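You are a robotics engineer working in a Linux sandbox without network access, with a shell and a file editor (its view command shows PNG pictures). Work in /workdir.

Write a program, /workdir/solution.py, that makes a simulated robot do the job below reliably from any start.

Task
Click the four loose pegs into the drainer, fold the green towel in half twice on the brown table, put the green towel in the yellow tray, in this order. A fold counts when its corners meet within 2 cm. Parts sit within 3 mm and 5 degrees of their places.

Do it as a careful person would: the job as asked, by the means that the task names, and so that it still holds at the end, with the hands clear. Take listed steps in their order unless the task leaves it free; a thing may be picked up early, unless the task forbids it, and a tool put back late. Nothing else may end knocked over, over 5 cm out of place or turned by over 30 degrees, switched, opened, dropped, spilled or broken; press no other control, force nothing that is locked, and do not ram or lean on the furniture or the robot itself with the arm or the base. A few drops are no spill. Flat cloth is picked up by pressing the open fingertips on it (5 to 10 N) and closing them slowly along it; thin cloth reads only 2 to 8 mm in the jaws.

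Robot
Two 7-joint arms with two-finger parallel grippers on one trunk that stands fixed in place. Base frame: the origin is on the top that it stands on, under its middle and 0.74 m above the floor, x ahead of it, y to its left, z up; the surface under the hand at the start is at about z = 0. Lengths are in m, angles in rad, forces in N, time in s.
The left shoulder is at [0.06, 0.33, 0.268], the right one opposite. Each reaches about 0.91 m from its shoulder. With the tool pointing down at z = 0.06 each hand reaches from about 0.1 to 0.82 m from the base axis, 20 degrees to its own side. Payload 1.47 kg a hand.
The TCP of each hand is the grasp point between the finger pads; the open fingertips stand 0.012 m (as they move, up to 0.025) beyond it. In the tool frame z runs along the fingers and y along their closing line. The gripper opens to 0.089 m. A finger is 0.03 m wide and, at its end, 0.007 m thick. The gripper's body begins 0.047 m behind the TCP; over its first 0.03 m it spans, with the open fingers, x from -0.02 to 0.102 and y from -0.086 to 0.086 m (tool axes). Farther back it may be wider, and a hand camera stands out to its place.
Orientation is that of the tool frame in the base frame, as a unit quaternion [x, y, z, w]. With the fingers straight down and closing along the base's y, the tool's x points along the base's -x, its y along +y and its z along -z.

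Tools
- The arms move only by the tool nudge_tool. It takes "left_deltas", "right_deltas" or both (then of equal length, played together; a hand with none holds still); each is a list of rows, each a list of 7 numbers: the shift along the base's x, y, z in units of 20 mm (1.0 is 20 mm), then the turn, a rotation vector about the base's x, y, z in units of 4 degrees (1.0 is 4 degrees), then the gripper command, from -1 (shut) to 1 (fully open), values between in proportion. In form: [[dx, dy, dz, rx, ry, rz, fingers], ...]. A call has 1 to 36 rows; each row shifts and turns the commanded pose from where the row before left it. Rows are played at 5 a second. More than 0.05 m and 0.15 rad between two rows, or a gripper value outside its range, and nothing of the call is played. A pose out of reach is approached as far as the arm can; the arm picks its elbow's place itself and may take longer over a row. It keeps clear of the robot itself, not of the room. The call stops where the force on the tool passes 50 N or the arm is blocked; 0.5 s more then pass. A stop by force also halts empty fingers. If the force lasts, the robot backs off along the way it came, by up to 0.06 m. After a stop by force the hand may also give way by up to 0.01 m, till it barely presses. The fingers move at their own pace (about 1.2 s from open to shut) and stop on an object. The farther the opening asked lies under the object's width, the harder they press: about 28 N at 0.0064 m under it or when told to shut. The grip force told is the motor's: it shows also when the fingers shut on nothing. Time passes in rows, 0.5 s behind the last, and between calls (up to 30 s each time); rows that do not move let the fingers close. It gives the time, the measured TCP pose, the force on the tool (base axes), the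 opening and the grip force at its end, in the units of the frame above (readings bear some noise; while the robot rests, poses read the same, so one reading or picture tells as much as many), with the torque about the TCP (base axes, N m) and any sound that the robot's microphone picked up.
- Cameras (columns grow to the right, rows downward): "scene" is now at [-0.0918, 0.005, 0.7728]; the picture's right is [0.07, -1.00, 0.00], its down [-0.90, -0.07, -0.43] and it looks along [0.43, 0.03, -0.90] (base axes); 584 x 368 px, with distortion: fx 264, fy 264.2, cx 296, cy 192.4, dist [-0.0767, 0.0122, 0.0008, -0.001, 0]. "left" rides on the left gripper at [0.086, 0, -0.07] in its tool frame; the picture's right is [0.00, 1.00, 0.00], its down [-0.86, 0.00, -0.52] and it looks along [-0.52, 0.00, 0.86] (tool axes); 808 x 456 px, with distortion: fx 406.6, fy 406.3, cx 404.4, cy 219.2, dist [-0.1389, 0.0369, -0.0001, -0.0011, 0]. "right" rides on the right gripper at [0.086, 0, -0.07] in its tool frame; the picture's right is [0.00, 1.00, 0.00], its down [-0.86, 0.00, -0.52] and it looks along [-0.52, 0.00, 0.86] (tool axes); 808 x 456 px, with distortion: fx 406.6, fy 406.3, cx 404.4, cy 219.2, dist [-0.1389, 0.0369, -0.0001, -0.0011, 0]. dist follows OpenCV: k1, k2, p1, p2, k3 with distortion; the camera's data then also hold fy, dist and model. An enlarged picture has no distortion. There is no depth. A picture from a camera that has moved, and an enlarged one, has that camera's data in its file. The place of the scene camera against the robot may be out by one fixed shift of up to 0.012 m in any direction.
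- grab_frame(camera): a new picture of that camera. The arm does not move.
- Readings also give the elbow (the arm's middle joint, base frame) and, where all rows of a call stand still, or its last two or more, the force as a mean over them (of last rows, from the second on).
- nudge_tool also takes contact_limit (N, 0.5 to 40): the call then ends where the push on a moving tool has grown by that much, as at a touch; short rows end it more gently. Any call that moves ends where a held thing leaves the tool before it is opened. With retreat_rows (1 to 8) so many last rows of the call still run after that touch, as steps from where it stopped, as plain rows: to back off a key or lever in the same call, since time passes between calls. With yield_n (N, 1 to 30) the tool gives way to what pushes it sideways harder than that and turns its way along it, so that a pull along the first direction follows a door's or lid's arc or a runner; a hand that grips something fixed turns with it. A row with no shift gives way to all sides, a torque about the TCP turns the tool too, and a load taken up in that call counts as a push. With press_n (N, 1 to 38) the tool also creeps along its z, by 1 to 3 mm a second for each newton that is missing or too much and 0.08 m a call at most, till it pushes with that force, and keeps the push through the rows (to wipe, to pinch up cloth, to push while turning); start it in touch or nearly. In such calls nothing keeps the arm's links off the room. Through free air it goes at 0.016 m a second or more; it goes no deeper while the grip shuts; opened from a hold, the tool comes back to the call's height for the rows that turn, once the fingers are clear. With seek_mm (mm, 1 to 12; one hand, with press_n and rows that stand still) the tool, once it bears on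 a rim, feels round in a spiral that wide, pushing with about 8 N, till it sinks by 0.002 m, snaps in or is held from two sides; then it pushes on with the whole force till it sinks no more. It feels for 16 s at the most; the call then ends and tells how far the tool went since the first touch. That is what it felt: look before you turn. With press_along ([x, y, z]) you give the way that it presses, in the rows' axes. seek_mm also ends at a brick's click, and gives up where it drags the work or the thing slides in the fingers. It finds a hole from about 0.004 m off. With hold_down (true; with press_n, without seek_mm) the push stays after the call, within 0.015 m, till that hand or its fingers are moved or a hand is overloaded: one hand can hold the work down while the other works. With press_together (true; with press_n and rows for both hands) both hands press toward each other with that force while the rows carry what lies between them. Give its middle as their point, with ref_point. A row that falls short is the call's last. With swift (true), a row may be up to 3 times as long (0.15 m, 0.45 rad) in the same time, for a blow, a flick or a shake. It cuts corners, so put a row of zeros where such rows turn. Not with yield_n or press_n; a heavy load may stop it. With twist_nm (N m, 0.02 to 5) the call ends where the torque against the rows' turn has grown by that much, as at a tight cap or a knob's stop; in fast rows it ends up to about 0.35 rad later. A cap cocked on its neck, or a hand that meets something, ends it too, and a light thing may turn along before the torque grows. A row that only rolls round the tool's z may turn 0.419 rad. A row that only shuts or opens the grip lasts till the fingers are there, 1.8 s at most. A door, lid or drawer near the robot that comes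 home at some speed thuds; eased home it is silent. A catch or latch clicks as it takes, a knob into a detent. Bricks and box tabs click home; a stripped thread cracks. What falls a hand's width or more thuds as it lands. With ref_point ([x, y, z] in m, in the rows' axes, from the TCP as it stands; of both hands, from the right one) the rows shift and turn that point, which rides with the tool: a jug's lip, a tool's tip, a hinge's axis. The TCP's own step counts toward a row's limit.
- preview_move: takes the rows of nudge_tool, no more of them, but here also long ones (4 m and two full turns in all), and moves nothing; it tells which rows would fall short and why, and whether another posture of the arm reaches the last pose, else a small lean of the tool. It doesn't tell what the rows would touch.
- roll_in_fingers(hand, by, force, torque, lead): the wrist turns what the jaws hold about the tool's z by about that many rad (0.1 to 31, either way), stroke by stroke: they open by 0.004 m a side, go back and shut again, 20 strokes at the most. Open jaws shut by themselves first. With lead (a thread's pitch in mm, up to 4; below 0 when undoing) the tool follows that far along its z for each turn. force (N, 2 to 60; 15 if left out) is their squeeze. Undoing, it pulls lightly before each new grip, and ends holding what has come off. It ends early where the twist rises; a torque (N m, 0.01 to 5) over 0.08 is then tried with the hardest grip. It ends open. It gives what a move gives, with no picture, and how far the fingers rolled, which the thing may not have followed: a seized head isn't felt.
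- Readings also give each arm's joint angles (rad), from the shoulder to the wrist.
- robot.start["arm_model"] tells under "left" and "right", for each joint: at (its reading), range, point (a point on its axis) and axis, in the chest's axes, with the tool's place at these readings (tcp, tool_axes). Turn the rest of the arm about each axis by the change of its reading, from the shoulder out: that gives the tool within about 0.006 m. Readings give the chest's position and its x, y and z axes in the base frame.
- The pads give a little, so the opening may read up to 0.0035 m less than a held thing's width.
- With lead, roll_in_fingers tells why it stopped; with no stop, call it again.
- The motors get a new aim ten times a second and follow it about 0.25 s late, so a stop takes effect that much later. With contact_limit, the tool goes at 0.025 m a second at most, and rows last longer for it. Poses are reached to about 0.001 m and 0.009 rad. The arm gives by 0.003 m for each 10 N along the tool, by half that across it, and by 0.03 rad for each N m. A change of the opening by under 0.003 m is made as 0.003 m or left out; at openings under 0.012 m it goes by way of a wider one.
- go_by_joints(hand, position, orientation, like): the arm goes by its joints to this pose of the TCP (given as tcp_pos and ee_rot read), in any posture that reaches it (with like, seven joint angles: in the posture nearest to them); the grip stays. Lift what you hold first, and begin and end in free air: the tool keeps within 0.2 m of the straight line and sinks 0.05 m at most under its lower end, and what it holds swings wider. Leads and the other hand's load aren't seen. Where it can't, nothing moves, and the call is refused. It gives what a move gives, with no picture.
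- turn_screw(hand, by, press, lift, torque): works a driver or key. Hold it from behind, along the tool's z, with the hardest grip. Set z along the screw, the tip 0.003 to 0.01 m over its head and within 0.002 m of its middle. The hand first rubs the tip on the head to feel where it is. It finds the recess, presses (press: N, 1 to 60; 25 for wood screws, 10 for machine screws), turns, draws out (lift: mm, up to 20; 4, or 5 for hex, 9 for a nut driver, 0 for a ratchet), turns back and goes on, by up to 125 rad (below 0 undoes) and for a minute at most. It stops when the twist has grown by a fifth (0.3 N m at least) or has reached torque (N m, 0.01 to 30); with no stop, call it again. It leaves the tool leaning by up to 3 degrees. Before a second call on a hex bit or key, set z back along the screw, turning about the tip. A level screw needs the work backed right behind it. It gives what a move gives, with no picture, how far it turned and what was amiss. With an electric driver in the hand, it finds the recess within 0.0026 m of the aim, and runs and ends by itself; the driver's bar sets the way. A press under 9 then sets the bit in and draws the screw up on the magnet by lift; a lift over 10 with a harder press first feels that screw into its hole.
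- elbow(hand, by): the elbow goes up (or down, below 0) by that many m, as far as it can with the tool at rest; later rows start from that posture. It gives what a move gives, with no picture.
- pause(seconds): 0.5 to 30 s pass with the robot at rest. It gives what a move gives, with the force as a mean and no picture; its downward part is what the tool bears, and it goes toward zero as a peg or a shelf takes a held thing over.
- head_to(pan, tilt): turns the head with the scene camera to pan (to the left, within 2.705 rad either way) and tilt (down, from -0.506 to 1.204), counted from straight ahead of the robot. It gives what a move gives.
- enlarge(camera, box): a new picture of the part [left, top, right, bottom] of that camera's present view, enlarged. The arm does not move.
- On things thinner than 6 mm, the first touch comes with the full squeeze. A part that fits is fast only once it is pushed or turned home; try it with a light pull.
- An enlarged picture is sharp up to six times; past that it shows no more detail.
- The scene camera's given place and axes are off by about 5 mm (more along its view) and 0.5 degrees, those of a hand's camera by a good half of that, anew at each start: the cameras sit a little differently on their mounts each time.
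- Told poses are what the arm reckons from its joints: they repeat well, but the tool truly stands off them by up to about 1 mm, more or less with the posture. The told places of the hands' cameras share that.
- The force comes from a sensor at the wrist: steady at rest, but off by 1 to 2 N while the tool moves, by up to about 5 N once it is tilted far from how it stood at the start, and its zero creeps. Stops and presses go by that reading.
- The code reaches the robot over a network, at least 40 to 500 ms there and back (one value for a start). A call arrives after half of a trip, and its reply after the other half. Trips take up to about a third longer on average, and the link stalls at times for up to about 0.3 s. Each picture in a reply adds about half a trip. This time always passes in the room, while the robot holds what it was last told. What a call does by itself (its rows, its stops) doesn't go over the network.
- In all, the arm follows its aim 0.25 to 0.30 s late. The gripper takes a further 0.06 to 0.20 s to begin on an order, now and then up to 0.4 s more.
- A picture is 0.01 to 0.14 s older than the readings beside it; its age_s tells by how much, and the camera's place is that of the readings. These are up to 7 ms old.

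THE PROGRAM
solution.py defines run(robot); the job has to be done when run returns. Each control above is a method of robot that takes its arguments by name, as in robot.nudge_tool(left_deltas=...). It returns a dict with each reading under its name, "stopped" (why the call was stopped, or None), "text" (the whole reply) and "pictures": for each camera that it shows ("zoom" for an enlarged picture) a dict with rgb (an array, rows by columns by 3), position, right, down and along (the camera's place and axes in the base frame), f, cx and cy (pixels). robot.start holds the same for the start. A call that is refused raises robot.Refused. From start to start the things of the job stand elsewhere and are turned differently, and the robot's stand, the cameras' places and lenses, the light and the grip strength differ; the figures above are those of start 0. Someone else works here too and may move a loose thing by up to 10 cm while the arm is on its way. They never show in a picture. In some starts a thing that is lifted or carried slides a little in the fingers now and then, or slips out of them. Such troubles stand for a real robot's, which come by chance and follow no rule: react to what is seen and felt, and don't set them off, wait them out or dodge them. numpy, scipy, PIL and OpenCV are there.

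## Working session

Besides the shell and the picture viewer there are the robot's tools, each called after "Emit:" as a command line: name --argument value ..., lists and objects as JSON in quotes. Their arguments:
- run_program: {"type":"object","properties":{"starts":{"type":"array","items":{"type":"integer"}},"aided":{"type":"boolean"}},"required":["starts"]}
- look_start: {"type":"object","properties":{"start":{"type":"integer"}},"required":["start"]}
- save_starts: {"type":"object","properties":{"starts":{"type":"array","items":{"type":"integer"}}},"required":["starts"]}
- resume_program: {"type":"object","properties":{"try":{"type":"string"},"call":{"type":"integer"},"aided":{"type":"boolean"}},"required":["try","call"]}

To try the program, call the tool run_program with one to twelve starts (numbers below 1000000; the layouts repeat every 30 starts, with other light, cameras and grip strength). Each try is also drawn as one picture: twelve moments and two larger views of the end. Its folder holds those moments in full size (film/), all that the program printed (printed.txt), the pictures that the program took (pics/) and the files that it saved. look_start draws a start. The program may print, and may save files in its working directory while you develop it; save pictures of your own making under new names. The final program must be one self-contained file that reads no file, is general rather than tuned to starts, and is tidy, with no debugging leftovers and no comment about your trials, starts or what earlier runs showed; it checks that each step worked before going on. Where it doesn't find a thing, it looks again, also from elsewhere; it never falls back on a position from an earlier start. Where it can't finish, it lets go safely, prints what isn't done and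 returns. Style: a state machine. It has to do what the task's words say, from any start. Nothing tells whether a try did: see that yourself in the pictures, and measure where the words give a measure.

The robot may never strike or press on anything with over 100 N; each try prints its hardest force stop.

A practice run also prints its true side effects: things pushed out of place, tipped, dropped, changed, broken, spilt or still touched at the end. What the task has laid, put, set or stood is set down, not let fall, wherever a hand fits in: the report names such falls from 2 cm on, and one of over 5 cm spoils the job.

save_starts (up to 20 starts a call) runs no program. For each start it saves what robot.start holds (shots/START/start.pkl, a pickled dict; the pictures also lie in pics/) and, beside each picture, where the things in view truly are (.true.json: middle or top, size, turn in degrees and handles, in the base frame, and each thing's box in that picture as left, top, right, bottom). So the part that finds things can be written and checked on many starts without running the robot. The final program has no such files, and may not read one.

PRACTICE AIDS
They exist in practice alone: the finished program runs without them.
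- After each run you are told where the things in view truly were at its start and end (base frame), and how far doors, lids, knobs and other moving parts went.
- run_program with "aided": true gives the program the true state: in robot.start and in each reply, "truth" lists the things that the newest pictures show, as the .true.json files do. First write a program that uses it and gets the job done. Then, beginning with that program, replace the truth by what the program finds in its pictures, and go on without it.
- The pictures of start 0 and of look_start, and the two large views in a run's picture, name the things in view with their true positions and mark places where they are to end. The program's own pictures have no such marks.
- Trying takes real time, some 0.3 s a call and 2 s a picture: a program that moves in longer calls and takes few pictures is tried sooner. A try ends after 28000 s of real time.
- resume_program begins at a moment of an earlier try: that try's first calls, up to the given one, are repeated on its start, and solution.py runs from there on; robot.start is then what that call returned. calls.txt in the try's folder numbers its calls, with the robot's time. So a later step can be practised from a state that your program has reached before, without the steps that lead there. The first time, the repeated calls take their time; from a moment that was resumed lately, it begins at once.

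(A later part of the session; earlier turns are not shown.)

```bash
cd /workdir && python dev/sq.py 069; python dev/st8.py 069
```

```text
360 room SZ n w2.7 T n w2.4 O s398 E h0 w2.4 O s336 SZ h0 w2.4 h1 w2.4 O s350 SZ x0/z9 f0 x1/z1 f2 w2.4/2.4 F1 draw_back o12 F2 o12 carry o22 check_towel towel_done tidy_up
361 room SZ n w6.5 T n w2.5 O s343 E h0 w2.2 O s280 SZ h15 w3.2 h13 IRON h8 w2.9 O s337 SZ h1 w2.5 h1 w2.5 O s352 SZ x0/z1 f0 x1/z1 f2 w2.5/2.5 F1 draw_back o20 F2 o18 carry o20 check_towel towel_done tidy_up
362 room SZ n w3.2 T h5 w2.3 O s362 E h0 w2.3 O s357 SZ h0 w2.3 n T h5 w2.3 O s391 E h2 w2.3 O s341 SZ x0/z1 f2 x0/z1 f0 h3 w2.3 h0 w2.3 O s353 SZ x0/z1 f0 x0/z1 f0 w2.3/2.3 F1 draw_back o9 F2 o10 carry o26 check_towel towel_done tidy_up
363 room SZ n w7.7 T h2 w2.6 O s370 E h4 w2.6 O s345 SZ x20/z1 f23 IRON f21 x4/z9 f2 h3 w2.6 T h2 w0.0 h2 w2.6 O s376 SZ h1 w2.6 h1 w2.6 O s352 SZ x11/z1 f17 IRON f15 x0/z3 f0 h3 w2.6 T h1 w6.1 O s404 E h16 IRON h16 w2.6 O s350 SZ h0 w2.6 h14 IRON h15 w2.6 O s352 SZ h2 w2.6 h6 w2.6 O s352
364 room SZ h0 none n w4.0 T n w2.4 O s369 E SZ h0 w2.4 h0 w2.4 O s386 E h1 w2.4 O s349 SZ x0/z1 f0 x0/z1 f0 w2.4/2.4 F1 draw_back o12 F2 o10 carry o8 !the_towel_slipped_out! PD room SZ h3 w3.2 T n w10.0 O s354 E h1 w2.4 O s359 SZ h1 w3.6 h0 w2.4 O s346 SZ n w2.4 T n w1.6 n w2.0 O s392 SZ h1 w2.0 h0 w2.8 O s358 SZ h20 IRON h23 w2.4 T h0 w2.4 O s396 E h2 w2.4 O s353
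365 room SZ n w3.5 T n w2.6 O s292 E h9 IRON h10 w2.6 O s334 SZ n w4.5 h4 w2.6 O s361 SZ n w3.8 h1 w2.6 O s321 SZ h0 w2.6 h0 w2.6 O s350 SZ x3/z9 f0 x0/z8 f0 w2.6/2.6 F1 draw_back o13 F2 o12 carry o22 check_towel towel_done tidy_up
367 !the_peg_does_not_stand! !the_block_is_no_longer! !no_peg_was_found! !no_peg_was_found! !no_peg_was_found! !no_peg_was_found! !no_peg_was_found! !no_peg_was_found! !no_peg_was_found! !no_peg_was_found! !no_peg_was_found! !no_peg_was_found! !no_peg_was_found! !no_peg_was_found! !no_peg_was_found!
368 room SZ n w4.7 T none NOTAIL SZ h0 w2.7 T NOTAIL SZ n w5.1 T n w3.1 O s278 E SZ n n w4.3 T NOTAIL SZ n n w3.5 T NOTAIL SZ n w2.7 T NOTAIL SZ h4 w2.3 T n w3.1 O s413 E h1 w2.3 O s355 SZ x0/z6 f0 x0/z6 f0 w2.3/2.3 F1 draw_back o19 F2 o19 !stopped_in_row_9_(left! PD room
369 room SZ n w4.0 T n w4.0 O s348 E h0 w2.4 O s338 SZ h0 w2.4 h0 w2.8 O s351 SZ x13/z16 f4 x0/z1 f0 h2 w2.4 h0 w2.4 O s352 SZ x0/z1 f0 x14/z16 f5 h1 w2.4 h6 w2.4 O s352 SZ x5/z11 f0 x0/z3 f0 w2.4/2.4 F1 draw_back o12 F2 o12 carry o22 check_towel towel_done tidy_up
371 room SZ h0 w2.4 T h3 w2.4 O s420 E h0 w2.4 O s342 SZ h0 w2.4 h4 w0.8 h6 w2.4 O s328 E SZ n w6.4 T n w2.0 O s383 E h0 w2.4 O s331 SZ h0 w2.4 h0 w2.4 O s350 SZ x0/z1 f0 x15/z20 f0 h0 w2.4 h0 w2.4 O s351 SZ x0/z6 f0 x0/z2 f0 w2.4/2.4 F1 draw_back o16 F2 o15 carry o22 check_towel towel_done tidy_up
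376 room SZ h22 IRON h0 w2.5 T NOTAIL SZ h4 w2.5 T NOTAIL SZ n w6.5 T h21 IRON h12 w2.7 O s378 E h0 w2.5 O s341 SZ h0 w2.5 h0 w2.5 O s351 SZ x0/z1 f2 x0/z7 f0 w2.5/2.5 F1 draw_back o16 F2 o14 carry o18 !stopped_in_row_10_(left! PD !stopped_in_row_1_(left! PD !stopped_in_row_1_(left! PD room SZ h1 w2.0 T NOTAIL SZ none none w7.5 T NOTAIL SZ n w6.5 T NOTAIL
380 room SZ n w2.3 T h6 w2.3 O s399 E h0 w2.3 O s346 SZ x0/z1 f0 x0/z1 f0 w2.3/2.3 F1 draw_back o12 F2 o12 carry o24 check_towel !the_towel_in_the_tray! PD room SZ h1 w2.0 T NOTAIL SZ n n w2.0 T NOTAIL SZ n w3.2 T none n w6.5 O s380 E h0 w2.3 O s317
360 v46 Afar g0 d3 z9  Bfar g2 d3 z1  nearz  3  3 |F1 A(  3   1  -2) B( 10   1  -9) o12 ex-2 |13 xy12 top-bot(  0   5   6) |18 xy17 top-bot( -6  16   7) o 22 [2.4, 12.3]
361 v52 Afar g0 d4 z1  Bfar g2 d3 z1  nearz  9  3 |F1 A(  7   8  -6) B(  9   7  -6) o18 ex3 | 7 xy 6 top-bot( -2  -1   5) |14 xy13 top-bot( -3  10   5) o 20 [2.9, 12.2]
362 v61 Afar g0 d3 z1  Bfar g0 d0 z1  nearz  3  3 |F1 A(  1   1  -2) B(  4  -4  -4) o10 ex-3 | 7 xy 7 top-bot( -4   3   4) | 8 xy 7 top-bot( -6   4   4) o 26 [2.3, 4.8]
364 v49 Afar g0 d2 z1  Bfar g0 d4 z1  nearz  7  5 |F1 A(  4  -1  -5) B(  5  -7  -1) o10 ex-2 |21 xy21 top-bot( -6  -8   3) o 8 [2.8, 0.0]
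365 v57 Afar g0 d4 z8  Bfar g0 d3 z9  nearz  6  3 |F1 A(  2   5  -3) B(  5   1  -2) o12 ex1 | 9 xy 5 top-bot( -3  -2   8) |11 xy 5 top-bot( -5   1  10) o 22 [2.6, 4.8]
368 v71 Afar g0 d7 z6  Bfar g0 d2 z6  nearz  5 14 |F1 A(  5   5 -10) B(-11   0 -15) o19 exNone o None None
369 v67 Afar g0 d6 z11 Bfar g0 d1 z3  nearz  8 18 |F1 A(  6   0 -12) B(  9  -8   0) o12 ex-2 |17 xy13 top-bot( -2   3  14) |18 xy13 top-bot( -4   7  15) o 22 [2.8, 6.0]
371 v72 Afar g0 d3 z6  Bfar g0 d2 z2  nearz  2 18 |F1 A(  1  -3  -7) B(  4  -5   0) o15 ex3 |14 xy 6 top-bot(  1   5  13) |33 xy30 top-bot( -4  30  12) o 22 [2.8, 6.8]
376 v56 Afar g2 d2 z1  Bfar g0 d1 z7  nearz 11  7 |F1 A(  6   2  -1) B(  3  -3   0) o14 ex0 |11 xy 9 top-bot( -2   0   6) o 18 [2.5, 4.5]
380 v41 Afar g0 d4 z1  Bfar g0 d4 z1  nearz  3 11 |F1 A(  1   1  -1) B(  4  -4  -1) o12 ex-6 | 9 xy 9 top-bot( -5  -2   4) | 7 xy 6 top-bot( -5   3   4) o 24 [2.3, 6.5]
```

```bash
cd /workdir && cat src/60_spread.py src/58_room.py
```

```text
# ---------------------------------------------------------------- the job: spreading the towel
WORKTOP = ((-0.05, -0.75), (0.66, 0.75))
HOVER_Z = 0.12
HANDS_APART = 0.235         # the room that one hand needs beside the other
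ASTRIDE = 0.044             # the opening from which a ridge is pinched up
NEARLY_SHUT = 0.007         # the opening at which the outer layers of a bunch can still slide out
ONE_LAYER = (0.0018, 0.003)     # the openings that a ridge of one layer gives
CORNER_GAP = 0.008          # a corner that ends farther than this from where it should is turned over
NOSE_TURN = np.radians(40)  # between a long edge and a ridge that points at its corner
IRON_INSIDE, IRON_STROKE = 0.058, 0.07
# Trailing the towel from one hand: ahead of the patch's far edge, from its middle toward the hand's own side, height.
LANE = ((-0.03, -0.23, 0.435), (-0.12, -0.09, 0.39), (-0.15, 0.245, 0.19))
LANE_DOWN = (-0.15, 0.15, 0.05)
# Trailing the towel from both hands: ahead of the patch's far edge, and above the height where it touches down.
SPREADING = ((0.09, 0.02), (0.0, -0.03), (-0.13, -0.11), (-0.18, -0.15), (-0.2, -0.18))


def footprint(xy, az):
    """The middles and radii of discs that cover a hand as seen from above."""
    return Box(xy, az, None).place([(0.0, 0.0), (0.0, 0.035), (0.0, -0.035), (0.08, 0.0)]), np.array([0.05, 0.035, 0.035, 0.03])


class Spreader(RoomMaker):
    """The states that get the crumpled towel flat, by moving one hand after the other to its free corners."""

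    def __init__(self, robot):
        super().__init__(robot)
        self.holder = None                              # the hand that took the towel last
        self.by_long_edge = False                       # whether the hands hold the two ends of a long edge
        self.left_at = None                             # where a hand let go of the towel without getting its tail
        self.facing = dict.fromkeys(HANDS, True)        # whether a hand's camera is on the towel's side of its grip
        self.missing = dict.fromkeys(HANDS, np.inf)     # how much of the corner by a hand's grip is turned over

    def on_hem(self, hand):
        """Whether the hand took the towel at a short edge."""
        return np.isfinite(self.missing[hand])

    def turned(self, hand, place, turn, slant=0.0):
        """The hand at a place, its ridge pointing toward the other hand as far as turn allows, and back by slant."""
        az = -SIDE[hand] * (slant + (turn if self.facing[hand] else -np.pi / 2))
        return easy(hand, place, np.clip(az, *(radial(hand, place) + np.radians([-155, 155]))))

    def abreast(self, ahead, span, z):
        """Both hands side by side, turned toward each other as far as there is room between them."""
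        share, ahead = np.interp(span, (0.17, 0.26), (0, 1)), min(ahead, 0.52 - self.far)
        poses = {hand: self.turned(hand, self.spot(ahead, SIDE[hand] * span / 2, z), share * np.pi / 2,
                                   share * NOSE_TURN * (self.by_long_edge and not self.on_hem(hand))) for hand in HANDS}
        return {hand: pose._replace(p=pose.p - at(TIPS * pose.lean, 0.0)) for hand, pose in poses.items()}

    def together(self, *stages, **options):
        self.arms.raise_elbows()
        return self.arms.travel({hand: [stage[hand] for stage in stages] for hand in HANDS}, **options)

    def span(self):
        return distance(*(self.arms.place(hand) for hand in HANDS))

    def zoom_in(self, low, high):
        """The towel within these bounds, as the head sees it."""
        bounds = at(list(itertools.product(*zip(low, high))), 0.0)
        cloth = Cloth(self.arms.enlarge("scene", self.head_view, bounds, 4), low, high)
        note_truth(self.arms)
        return cloth

    def from_above(self, hand, middle=None):
        """The towel round a place, or on the patch, as an empty hand sees it from high above."""
        middle = self.spot(-0.11, 0.0, 0.0)[:2] if middle is None else middle
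        place = np.array([np.clip(middle[0] + 0.12, 0.3, 0.48), middle[1] + 0.07 * SIDE[hand], 0.4])
        self.move_over({hand: Pose(place - at(0.2 * easy(hand, place).lean, 0.0), 0.0)})
        front = self.table.centre[0] + TABLE_SIZE[0] / 2
        cloth = Cloth(self.arms.look(hand), middle - (0.3, 0.36), (min(middle[0] + 0.26, front + 0.02), middle[1] + 0.36))
        note_truth(self.arms)
        return cloth

    def find_towel(self):
        """The towel wherever on the table it lies: found by the head or by looking round, then seen from above."""
        self.park(*HANDS)
        cloth = self.zoom_in(*WORKTOP)
        if cloth.area < 0.004:
            cloth = max((Cloth(view, *WORKTOP, 0.003) for view in self.look_round()), key=lambda seen: seen.area)
            self.park(*HANDS)
        if cloth.area >= 0.004:
            middle = (cloth.outline.min(0) + cloth.outline.max(0)) / 2
            cloth = self.from_above("left" if middle[1] > 0 else "right", middle)
            self.park(*HANDS)
        if cloth.area < 0.004:
            raise Setback("the towel was not found")
        return cloth

    # pinching
    def hand_fits(self, hand, xy, az, opening):
        """Whether the hand can stand on the table there."""
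        frame, other = Box(xy, az, None), self.arms.pose(OTHER[hand])
        body = frame.place([(0.105, 0.025), (0.105, -0.025), (0.0, 0.07), (0.0, -0.07), (-0.04, 0.0)])
        tips = frame.place(list(itertools.product((-0.016, 0.016), np.linspace(-1, 1, 15) * (opening / 2 + 0.008))))
        (own, radii), (others, _) = footprint(xy, az), footprint(other.p[:2], other.az)
        between = np.linalg.norm(own[:, None] - others, axis=-1) - radii[:, None] - radii
        return (0.215 < distance(xy, BASE[hand]) < 0.70 and abs(wrap(az - radial(hand, xy))) < np.radians(160)
                and self.has_room(body) and MAST.outside(body).min() > 0.02
                and between.min() > 0.03
                and np.linalg.norm(body - BASE[OTHER[hand]], axis=1).min() > 0.11
                and self.table.outside(tips).max() < 0.012 and np.abs(self.tray.outside(tips) + 0.002).min() > 0.004
                and min(box.outside(tips).min() for box in (self.block, self.drainer)) > 0.002)

    def ridge_pose(self, hand, ridge):
        """The hand astride a ridge, its camera on the towel's side if there is room; None if it does not fit."""
        return next((Pose(at(ridge.xy, TIPS), az) for az in (ridge.az, ridge.az + np.pi)
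                     if self.hand_fits(hand, ridge.xy, az, ASTRIDE)), None)

    def holds(self, hand):
        return self.arms.asked[hand] < 0.02 and self.arms.opening(hand) > 0.0012

    def check_holds(self, *hands):
        if not all(self.holds(hand) for hand in hands):
            raise Slipped("the towel slipped out")

    def let_go(self, *hands):
        self.arms.grip({hand: ASTRIDE for hand in hands})

    def touch_down(self, hand, pose, opening):
        self.arms.go(hand, raised(hand, pose, 0.09), pose._replace(p=at(pose.p, 0.05)), step=0.03, opening=opening)
        self.arms.go(hand, pose._replace(p=at(pose.p, 0.012)), contact_limit=4, slack=0.02)

    def nip(self, poses, opening=ASTRIDE):
        """Presses the open fingertips on the cloth and closes them slowly; tells whether they all hold it."""
        arms = self.arms
        for hand, pose in poses.items():
            self.touch_down(hand, pose, opening)
        felt = [arms.place(h)[2] for h in poses]
        arms.ease_fingers(dict.fromkeys(poses, np.zeros(2)), [*np.arange(opening, 0.0115, -0.004), NEARLY_SHUT],
                          press_n=10, press_along=[0, 0, -1])
        felt += [arms.opening(h) for h in poses]
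        for rise in (0.004, 0.03, 0.04):
            with contextlib.suppress(Slipped):
                arms.travel({hand: [arms.shifted(hand, rise * UP)] for hand in poses}, step=0.02, slack=0.02)
            felt += [arms.opening(h) for h in poses]
            if len(poses) > 1 or all(arms.opening(hand) < NEARLY_SHUT + 0.001 for hand in poses):
                break
        arms.grip(dict.fromkeys(poses, 0.0))
        note("nipped", list(poses), felt, "w", [arms.opening(h) for h in poses], [arms.place(h) for h in poses])
        return all(arms.opening(hand) > ONE_LAYER[0] for hand in poses)

    def iron(self, hand, square):
        """Pins the cloth behind a turned corner and strokes the other finger out over it; tells whether it could."""
        arms, inward = self.arms, direction(square.inward)
        xy = square.tip + IRON_INSIDE * inward
        for az in sorted(square.inward + np.array([-0.5, 0.5]) * np.pi, key=lambda az: abs(wrap(az - arms.pose(hand).az))):
            if self.hand_fits(hand, xy - IRON_STROKE / 2 * inward, az, IRON_STROKE):
                pose = Pose(at(xy, TIPS), az, -np.radians(3) * inward)
                arms.go(hand, raised(hand, pose, arms.place(hand)[2]), opening=0.0, slack=0.02)
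                arms.grip({hand: 0.0})
                self.touch_down(hand, pose, 0.0)
                arms.ease_fingers({hand: inward}, np.linspace(0.0, IRON_STROKE, 20), press_n=7, press_along=[0, 0, -1])
                arms.go(hand, arms.shifted(hand, 0.02 * UP), step=0.01, slack=0.02)
                arms.go(hand, raised(hand, pose, HOVER_Z), step=0.03, slack=0.02)
                note("ironed", hand)
                return True
        return False

    def close_look(self, hand, cloth, corner, opening):
        """Hovers over a corner's ridge; gives the towel and that corner as seen from there, None if it isn't."""
        arms, pose = self.arms, self.ridge_pose(hand, cloth.ridge(corner))
        if pose is None:
            return cloth, None
        if distance(arms.place(hand)[:2], pose.p[:2]) > 0.06:
            self.move_over({hand: pose})
        arms.go(hand, raised(hand, pose, HOVER_Z), opening=opening, slack=0.02)
        cloth = cloth_near(arms.look(hand), corner.tip, 0.11)
        near = [c for c in cloth.corners() if distance(c.tip, corner.tip) < 0.045 and abs(wrap(c.inward - corner.inward)) < 1]
        corner = min(near, key=lambda c: distance(c.tip, corner.tip) + 0.01 * c.angle, default=None)
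        note("corner", hand, corner and tuple(corner), corner and cloth.ridge(corner)[:2], corner and cloth.missing(cloth.ridge(corner)), true_near(corner))
        return cloth, corner

    def pinch(self, hand, cloth, corner, hem_only=False):
        """Pinches the towel near a corner after a close look at it, wider after a miss; tells whether it holds."""
        arms = self.arms
        for opening in (ASTRIDE, ASTRIDE + 0.008, ASTRIDE + 0.016):
            cloth, corner = self.close_look(hand, cloth, corner, opening)
            ridge = corner and cloth.ridge(corner)
            if opening == ASTRIDE and ridge and CORNER_GAP < cloth.missing(ridge) < np.inf and self.iron(hand, ridge.square):
                cloth, corner = self.close_look(hand, cloth, corner, opening)
                ridge = corner and cloth.ridge(corner)
            pose = ridge and (ridge.square or not hem_only) and self.ridge_pose(hand, ridge)
            if not (pose and arms.reachable({hand: [raised(hand, pose, 0.08), pose]})):
                break
            if self.nip({hand: pose}, opening):
                self.holder, self.facing[hand], self.by_long_edge = hand, pose.az == ridge.az, False
                self.missing[hand] = cloth.missing(ridge) + HEM_ALONG * (arms.opening(hand) > ONE_LAYER[1])
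                return True
            self.let_go(hand)
        self.park(hand)
        return False

    def ear(self, cloth, picker, held):
        """The free corner, within the picker's reach, that a long edge lying on top joins to the place held; or None."""
        ears = []
        for corner in cloth.corners():
            ridge = cloth.hem_ridge(corner)
            if ridge and SIDE[picker] * (ridge.xy[1] - held[1]) > 0.18 and self.ridge_pose(picker, ridge):
                line = Box((ridge.xy + held) / 2, heading(held - ridge.xy), np.array([distance(ridge.xy, held), 0.09]))
                run, agreement = cloth.stripe_run(line)
                joined_up, aim = agreement * np.cos(2 * (run - line.yaw)), abs(wrap(ridge.az - line.yaw))
                note("ear", picker, corner.tip, line.size[0], joined_up, aim, true_near(corner))
                if 0.27 < line.size[0] < 0.39 and joined_up > 0.45 and aim < 0.35:
                    ears.append((joined_up - aim - 0.2 * corner.angle, corner))
        return max(ears, key=lambda ear: ear[0])[1] if ears else None

    def second_corner(self, cloth, picker, ridge):
        """Another free corner on the picker's side of a ridge, not on the same short edge; or None."""
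        for corner in cloth.corners():
            other = cloth.hem_ridge(corner)
            if (other and SIDE[picker] * (other.xy[1] - ridge.xy[1]) > 0.05 and abs(wrap(other.az - ridge.az)) > 1
                    and SIDE[picker] * (corner.tip[1] - self.mid) > HANDS_APART - PATCH[1] / 2
                    and self.ridge_pose(picker, other)):
                return corner
        return None

    # states
    def take_corner(self, cloth, single=False):
        """Takes the towel, as it lies, by two free corners if it can, else by one corner, an end or its middle."""
        arms, choices, left_at, self.left_at = self.arms, [], self.left_at, None
        for corner, hand in itertools.product(cloth.corners(), HANDS):
            ridge = cloth.ridge(corner)
            if self.ridge_pose(hand, ridge):
                ear = None if single else self.ear(cloth, OTHER[hand], ridge.xy)
                second = ear or (self.second_corner(cloth, OTHER[hand], ridge) if ridge.square and not single else None)
                if ridge.square:
                    outward = SIDE[hand] * across(direction(ridge.az)) @ (corner.tip - ridge.xy) > 0
                    merit = 3 + 8 * (corner.tip[0] - self.far) + (2.5 if ear else 1.5 if second else 0.6 * outward)
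                else:
                    merit = 4.3 if ear else 4 * distance(corner.tip, cloth.outline.mean(0))
                if left_at is not None:
                    merit += 12 * distance(corner.tip, left_at)
                choices.append((merit - 0.15 * corner.angle + 3 * SIDE[hand] * self.mid - 0.3 * distance(corner.tip, BASE[hand]),
                                hand, corner, second, bool(ear)))
        for _, hand, corner, second, long_edge in sorted(choices, key=lambda choice: -choice[0])[:4]:
            if not self.pinch(hand, cloth, corner):
                continue
            if not (long_edge or second and self.on_hem(hand)):
                return self.take_tail
            aside = HANDS_APART - SIDE[hand] * (arms.place(hand)[1] - second.tip[1])
            note("second", second.tip, long_edge, aside)
            if aside > 0:
                arms.go(hand, arms.shifted(hand, aside * np.array([-0.4, SIDE[hand], 0.0])), step=0.02, slack=0.02)
            if not self.pinch(OTHER[hand], cloth, second, hem_only=True):
                return self.take_tail
            self.by_long_edge = long_edge
            return self.open_up
        return self.take_middle(cloth)

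    def take_middle(self, cloth):
        depth = cv2.distanceTransform(cloth.mask, cv2.DIST_L2, 3)
        for xy, hand in itertools.product(cloth.grid.place(peaks(depth, 10, 6)), HANDS):
            pose = self.ridge_pose(hand, Ridge(xy, radial(hand, xy)))
            if pose:
                self.move_over({hand: pose})
                if self.nip({hand: pose}, ASTRIDE + 0.016):
                    self.holder, self.facing[hand], self.missing[hand] = hand, True, np.inf
                    return self.take_tail
                self.let_go(hand)
                self.park(hand)
        raise Setback("the towel could not be pinched")

    def in_lane(self, hand, ahead, along, z, turn=np.pi / 4):
        """A pose over the lane that crosses the patch toward the hand's own side; lower where it has to end early."""
        early = max(along + SIDE[hand] * self.mid - 0.485, 0.0)
        place = self.spot(ahead, (along - early) * SIDE[hand], max(z - early, min(z, 0.1)))
        place[1] = np.clip(place[1], BASE[hand][1] - 0.64, BASE[hand][1] + 0.64)
        return self.turned(hand, place, turn)

    def draw_out(self, end):
        """Lifts the towel by the one hand that holds it, and trails it on to the table along that hand's lane."""
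        arms, hand = self.arms, self.holder
        self.park(OTHER[hand])
        start, lane = arms.pose(hand), [self.in_lane(hand, *point) for point in LANE[:-1]]
        arms.go(hand, easy(hand, at(start.p + (lane[0].p - start.p) / 3, max(start.p[2], 0.38)), start.az), step=0.025)
        self.check_holds(hand)
        arms.raise_elbows()
        arms.swing_to(hand, lane[0], step=0.03, slack=0.03)
        arms.raise_elbows()
        arms.go(hand, lane[1], self.in_lane(hand, *end, turn=0.0), step=0.03)

    def take_tail(self):
        """The hanging towel ends in one of its corners: trails that on to the table and pinches it."""
        arms, holder, picker = self.arms, self.holder, OTHER[self.holder]
        self.draw_out(LANE[-1])
        self.check_holds(holder)
        cloth = self.from_above(picker)
        ends = sorted((SIDE[holder] * corner.tip[1] + 0.02 * corner.angle - 0.05 * bool(cloth.hem_ridge(corner)), k, corner)
                      for k, corner in enumerate(cloth.corners()))
        if any(self.pinch(picker, cloth, corner) for rank, _, corner in ends[:3] if rank < ends[0][0] + 0.07):
            return self.open_up
        note("no tail")
        arms.go(holder, self.in_lane(holder, *LANE_DOWN, turn=0.0), step=0.03)
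        self.let_go(holder)
        self.left_at = arms.place(holder)[:2]
        return self.size_up

    def trail(self, span):
        """Lets the towel down from both hands, drawing it toward the robot so that nothing is tucked under."""
        hang = np.interp(span, (0.17, 0.28), (0.335, 0.228))
        self.together(self.abreast(-0.03, span, hang + 0.07), self.abreast(SPREADING[0][0], span, hang + 0.055), step=0.03)
        self.together(*(self.abreast(ahead, span, hang + rise) for ahead, rise in SPREADING), step=0.022, slack=0.02)

    def open_up(self):
        """Draws the towel taut between both hands and trails it on to the patch.

        Held by opposite corners it then lies double, and the upper half's stripes lead to the hand that stays."""
        self.together(self.abreast(-0.06, np.clip(self.span(), 0.18, 0.26), 0.33), step=0.03)
        self.together(self.abreast(-0.06, 0.42, 0.33), contact_limit=2)
        note("stretch", self.span(), [self.arms.opening(h) for h in HANDS], self.facing, self.missing)
        self.check_holds(*HANDS)
        self.trail(self.span() - 0.008)
        self.check_holds(*HANDS)
        cloth = self.zoom_in(self.spot(-0.31, -0.29, 0.0)[:2], self.spot(0.1, 0.29, 0.0)[:2])
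        run, _ = cloth.stripe_run(Box(self.spot(-0.12, 0.0, 0.0)[:2], 0.0, np.array([0.14, 0.3])))
        self.holder = "left" if run > np.pi / 2 else "right"
        note("tilt", np.degrees(run) - 90)
        if abs(run - np.pi / 2) > 0.1 and not self.by_long_edge:
            return self.take_ear
        self.let_go(*HANDS)
        return self.size_up

    def take_ear(self):
        """The other hand moves to the free corner that shares a long edge with the holder's."""
        holder, picker = self.holder, OTHER[self.holder]
        self.let_go(picker)
        cloth = self.from_above(picker)
        ear = self.ear(cloth, picker, self.arms.place(holder)[:2])
        if ear and self.pinch(picker, cloth, ear, hem_only=True):
            self.by_long_edge = True
            return self.open_up
        self.let_go(holder)
        return self.size_up
# ---------------------------------------------------------------- the job: room for the towel
CLEAR_Z = 0.24                      # from this height on a hand may move freely over the drainer's pegs
PATCH = np.array([0.28, 0.45])      # the free table that the towel needs
TRAY_ASIDE = 0.36                   # from the patch's middle to the tray's, which then lies lengthwise beside it
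RIM_GRIP_Z, RIM_OPENING = 0.036, 0.026
MAST = Box(np.zeros(2), 0.0, np.array([0.15, 0.08]))


def spread_over(box):
    return box.place(box.size * np.array(list(itertools.product(np.linspace(-0.5, 0.5, 13), repeat=2))))


def tray_way(start, goal):
    """The tray's places from start to goal; it turns while it is farthest from the arms' bases."""
    bend = (goal.centre[0], start.centre[1]) if goal.centre[0] > start.centre[0] else (start.centre[0], goal.centre[1])
    stops = np.array([(*start.centre, start.yaw), (*bend, min(start, goal, key=lambda box: box.centre[0]).yaw),
                      (*goal.centre, goal.yaw)])
    places = np.array([np.interp(np.linspace(0, 2, 13), range(3), part) for part in stops.T]).T
    return [Box(place[:2], place[2], TRAY_SIZE) for place in places]


def turned_like(box, other):
    """The same rectangle, its yaw counted within a quarter turn of another's."""
    return box._replace(yaw=other.yaw + wrap(2 * (box.yaw - other.yaw)) / 2)


class RoomMaker(Worker):
    """Chooses a free patch of table for the towel; slides the tray next to it and, later, back."""

    def __init__(self, robot):
        super().__init__(robot)
        self.far, self.mid = 0.44, 0.0      # the middle of the patch's far edge
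        self.tray_home = self.tray_aside = None

    def spot(self, ahead, left, z):
        """A place counted from the middle of the patch's far edge."""
        return np.array([self.far + ahead, self.mid + left, z])

    def move_over(self, goals, opening=None):
        """Takes empty hands over everything on the table to poses or, where these are low, to above them."""
        arms = self.arms
        goals = {hand: easy(hand, at(goal.p, max(goal.p[2], CLEAR_Z)), goal.az) for hand, goal in goals.items()}
        lifts = {hand: [easy(hand, at(arms.place(hand), CLEAR_Z), arms.pose(hand).az)]
                 for hand in goals if arms.place(hand)[2] < CLEAR_Z - 0.01}
        if lifts:
            arms.raise_elbows()
            arms.travel(lifts, slack=0.02)
        for hand, goal in goals.items():
            if distance(arms.place(hand), goal.p) > 0.01 or abs(wrap(arms.pose(hand).az - goal.az)) > 0.05:
                arms.take_posture(hand, goal)
            if opening is not None and arms.asked[hand] != opening:
                arms.grip({hand: opening})

    def park(self, *hands):
        """Takes empty hands up and out of the head's view of the patch."""
        self.move_over({hand: Pose(np.array([0.36, SIDE[hand] * max(SIDE[hand] * self.mid + 0.38, 0.22), 0.26]), 0.0)
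                        for hand in hands})

    @property
    def tray_hand(self):
        return "left" if self.tray.centre[1] > self.drainer.centre[1] else "right"

    def has_room(self, points):
        """Whether parts of a low hand may be there: clear of the drainer's pegs and of walls behind the table."""
        return (self.drainer._replace(size=RACK_SIZE).outside(points).min() > 0 and points[:, 0].max() < 0.59
                and np.abs(points[:, 1] - self.table.centre[1]).max() < TABLE_SIZE[1] / 2 + 0.05)

    def choose_patch(self):
        side, front = SIDE[self.tray_hand], self.table.centre[0] + TABLE_SIZE[0] / 2
        self.far = min(front - 0.025, 0.46)
        fixed = np.concatenate([spread_over(box) for box in (self.drainer, self.block)])
        plans = []
        for mid in np.arange(-0.33, 0.335, 0.005):
            patch = Box(np.array([self.far - 0.11, mid]), 0.0, PATCH)
            tray = turned_like(Box(np.array([self.far - 0.092, mid + side * TRAY_ASIDE]), np.pi / 2, TRAY_SIZE), self.tray)
            if (side * (mid - self.drainer.centre[1]) > 0 and patch.outside(fixed).min() > 0
                    and self.table.outside(spread_over(tray)).max() < 0.005):
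                elbow_room = min(patch.outside(spread_over(self.drainer)).min(), 0.02)
                plans.append((abs(mid) + 0.3 * distance(tray.centre, self.tray.centre) - 3 * elbow_room, mid, tray))
        if not plans:
            raise Setback("there is no room for the towel")
        _, self.mid, self.tray_aside = min(plans, key=lambda plan: plan[0])
        note("plan", self.far, self.mid, "tray", tuple(self.tray), "->", self.tray_aside.centre)

    def look_at_tray(self):
        """Finds the tray afresh with the hand's camera; gives the view."""
        hand = self.tray_hand
        for outward in (0.08, 0.14):
            place = self.tray.centre + outward * direction(radial(hand, self.tray.centre))
            place[1] = np.clip(place[1], *(self.table.centre[1] + np.array([-0.55, 0.55])))
            self.move_over({hand: easy(hand, at(place, 0.33))}, MAX_OPENING)
            view = self.arms.look(hand)
            tray = find_tray([view], self.table)
            if tray:
                self.tray = turned_like(tray, self.tray)
                return view
        raise Setback("the tray is no longer where it was")

    def rim_grip(self, way, towel):
        """The hand's poses along the tray's way, holding the rim where the towel is not in the way."""
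        hand, grips = self.tray_hand, []
        for axis, sign, share, turn in itertools.product((0, 1), (-1, 1), (-0.25, 0.0, 0.25), (-1, 1)):
            poses = [Pose(at(tray.place((TRAY_SIZE - 0.004) * np.roll((sign / 2, share), axis)), RIM_GRIP_Z),
                          tray.yaw + (axis + turn) * np.pi / 2) for tray in way]
            reaches = [distance(pose.p[:2], BASE[hand]) for pose in poses]
            twist = max(abs(wrap(pose.az - radial(hand, pose.p))) for pose in poses)
            ends = [Box(pose.p[:2], pose.az, None).place([(0.105, 0.0), (0.0, 0.07), (0.0, -0.07)]) for pose in poses]
            if 0.225 < min(reaches) and max(reaches) < 0.66 and twist < 2.4 and self.has_room(np.concatenate(ends)):
                xy = poses[0].p[:2]
                free = np.linalg.norm(towel.outline - xy, axis=1).min() * (-1 if towel.covers(xy) else 1)
                grips.append((min(free, 0.04) - 0.01 * abs(share) - 0.002 * twist, poses))
        if not grips:
            raise Setback("the tray's rim cannot be reached")
        return max(grips, key=lambda grip: grip[0])[1]

    def slide_tray(self, goal):
        """Takes the tray by its rim and slides it to the goal, unless it stands there."""
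        arms, hand = self.arms, self.tray_hand
        for _ in range(3):
            view = self.look_at_tray()
            self.tray_home = self.tray_home or self.tray
            note("tray now", self.tray.centre - goal.centre, self.tray.yaw - goal.yaw)
            if distance(self.tray.centre, goal.centre) < 0.012 and abs(self.tray.yaw - goal.yaw) < 0.06:
                return
            towel = Cloth(view, self.tray.centre - 0.24, self.tray.centre + 0.24, 0.002, z=0.012)
            first, *way = self.rim_grip(tray_way(self.tray, goal), towel)
            self.move_over({hand: first})
            arms.go(hand, raised(hand, first, 0.13), first._replace(p=at(first.p, 0.06)), opening=RIM_OPENING)
            if not arms.go(hand, first, contact_limit=5):
                arms.grip({hand: 0.0})
                note("rim", first.p, first.az, arms.opening(hand), arms.force(hand))
                if 0.0005 < arms.opening(hand) < 0.008:
                    arms.go(hand, *(pose._replace(p=pose.p + 0.001 * UP) for pose in way), step=0.012)
                    self.tray = goal
                arms.grip({hand: RIM_OPENING})
            arms.go(hand, arms.shifted(hand, 0.1 * UP), step=0.03)
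        raise Setback("the tray did not follow")

    def make_room(self):
        self.choose_patch()
        self.park(OTHER[self.tray_hand])
        self.slide_tray(self.tray_aside)
        return self.size_up
```

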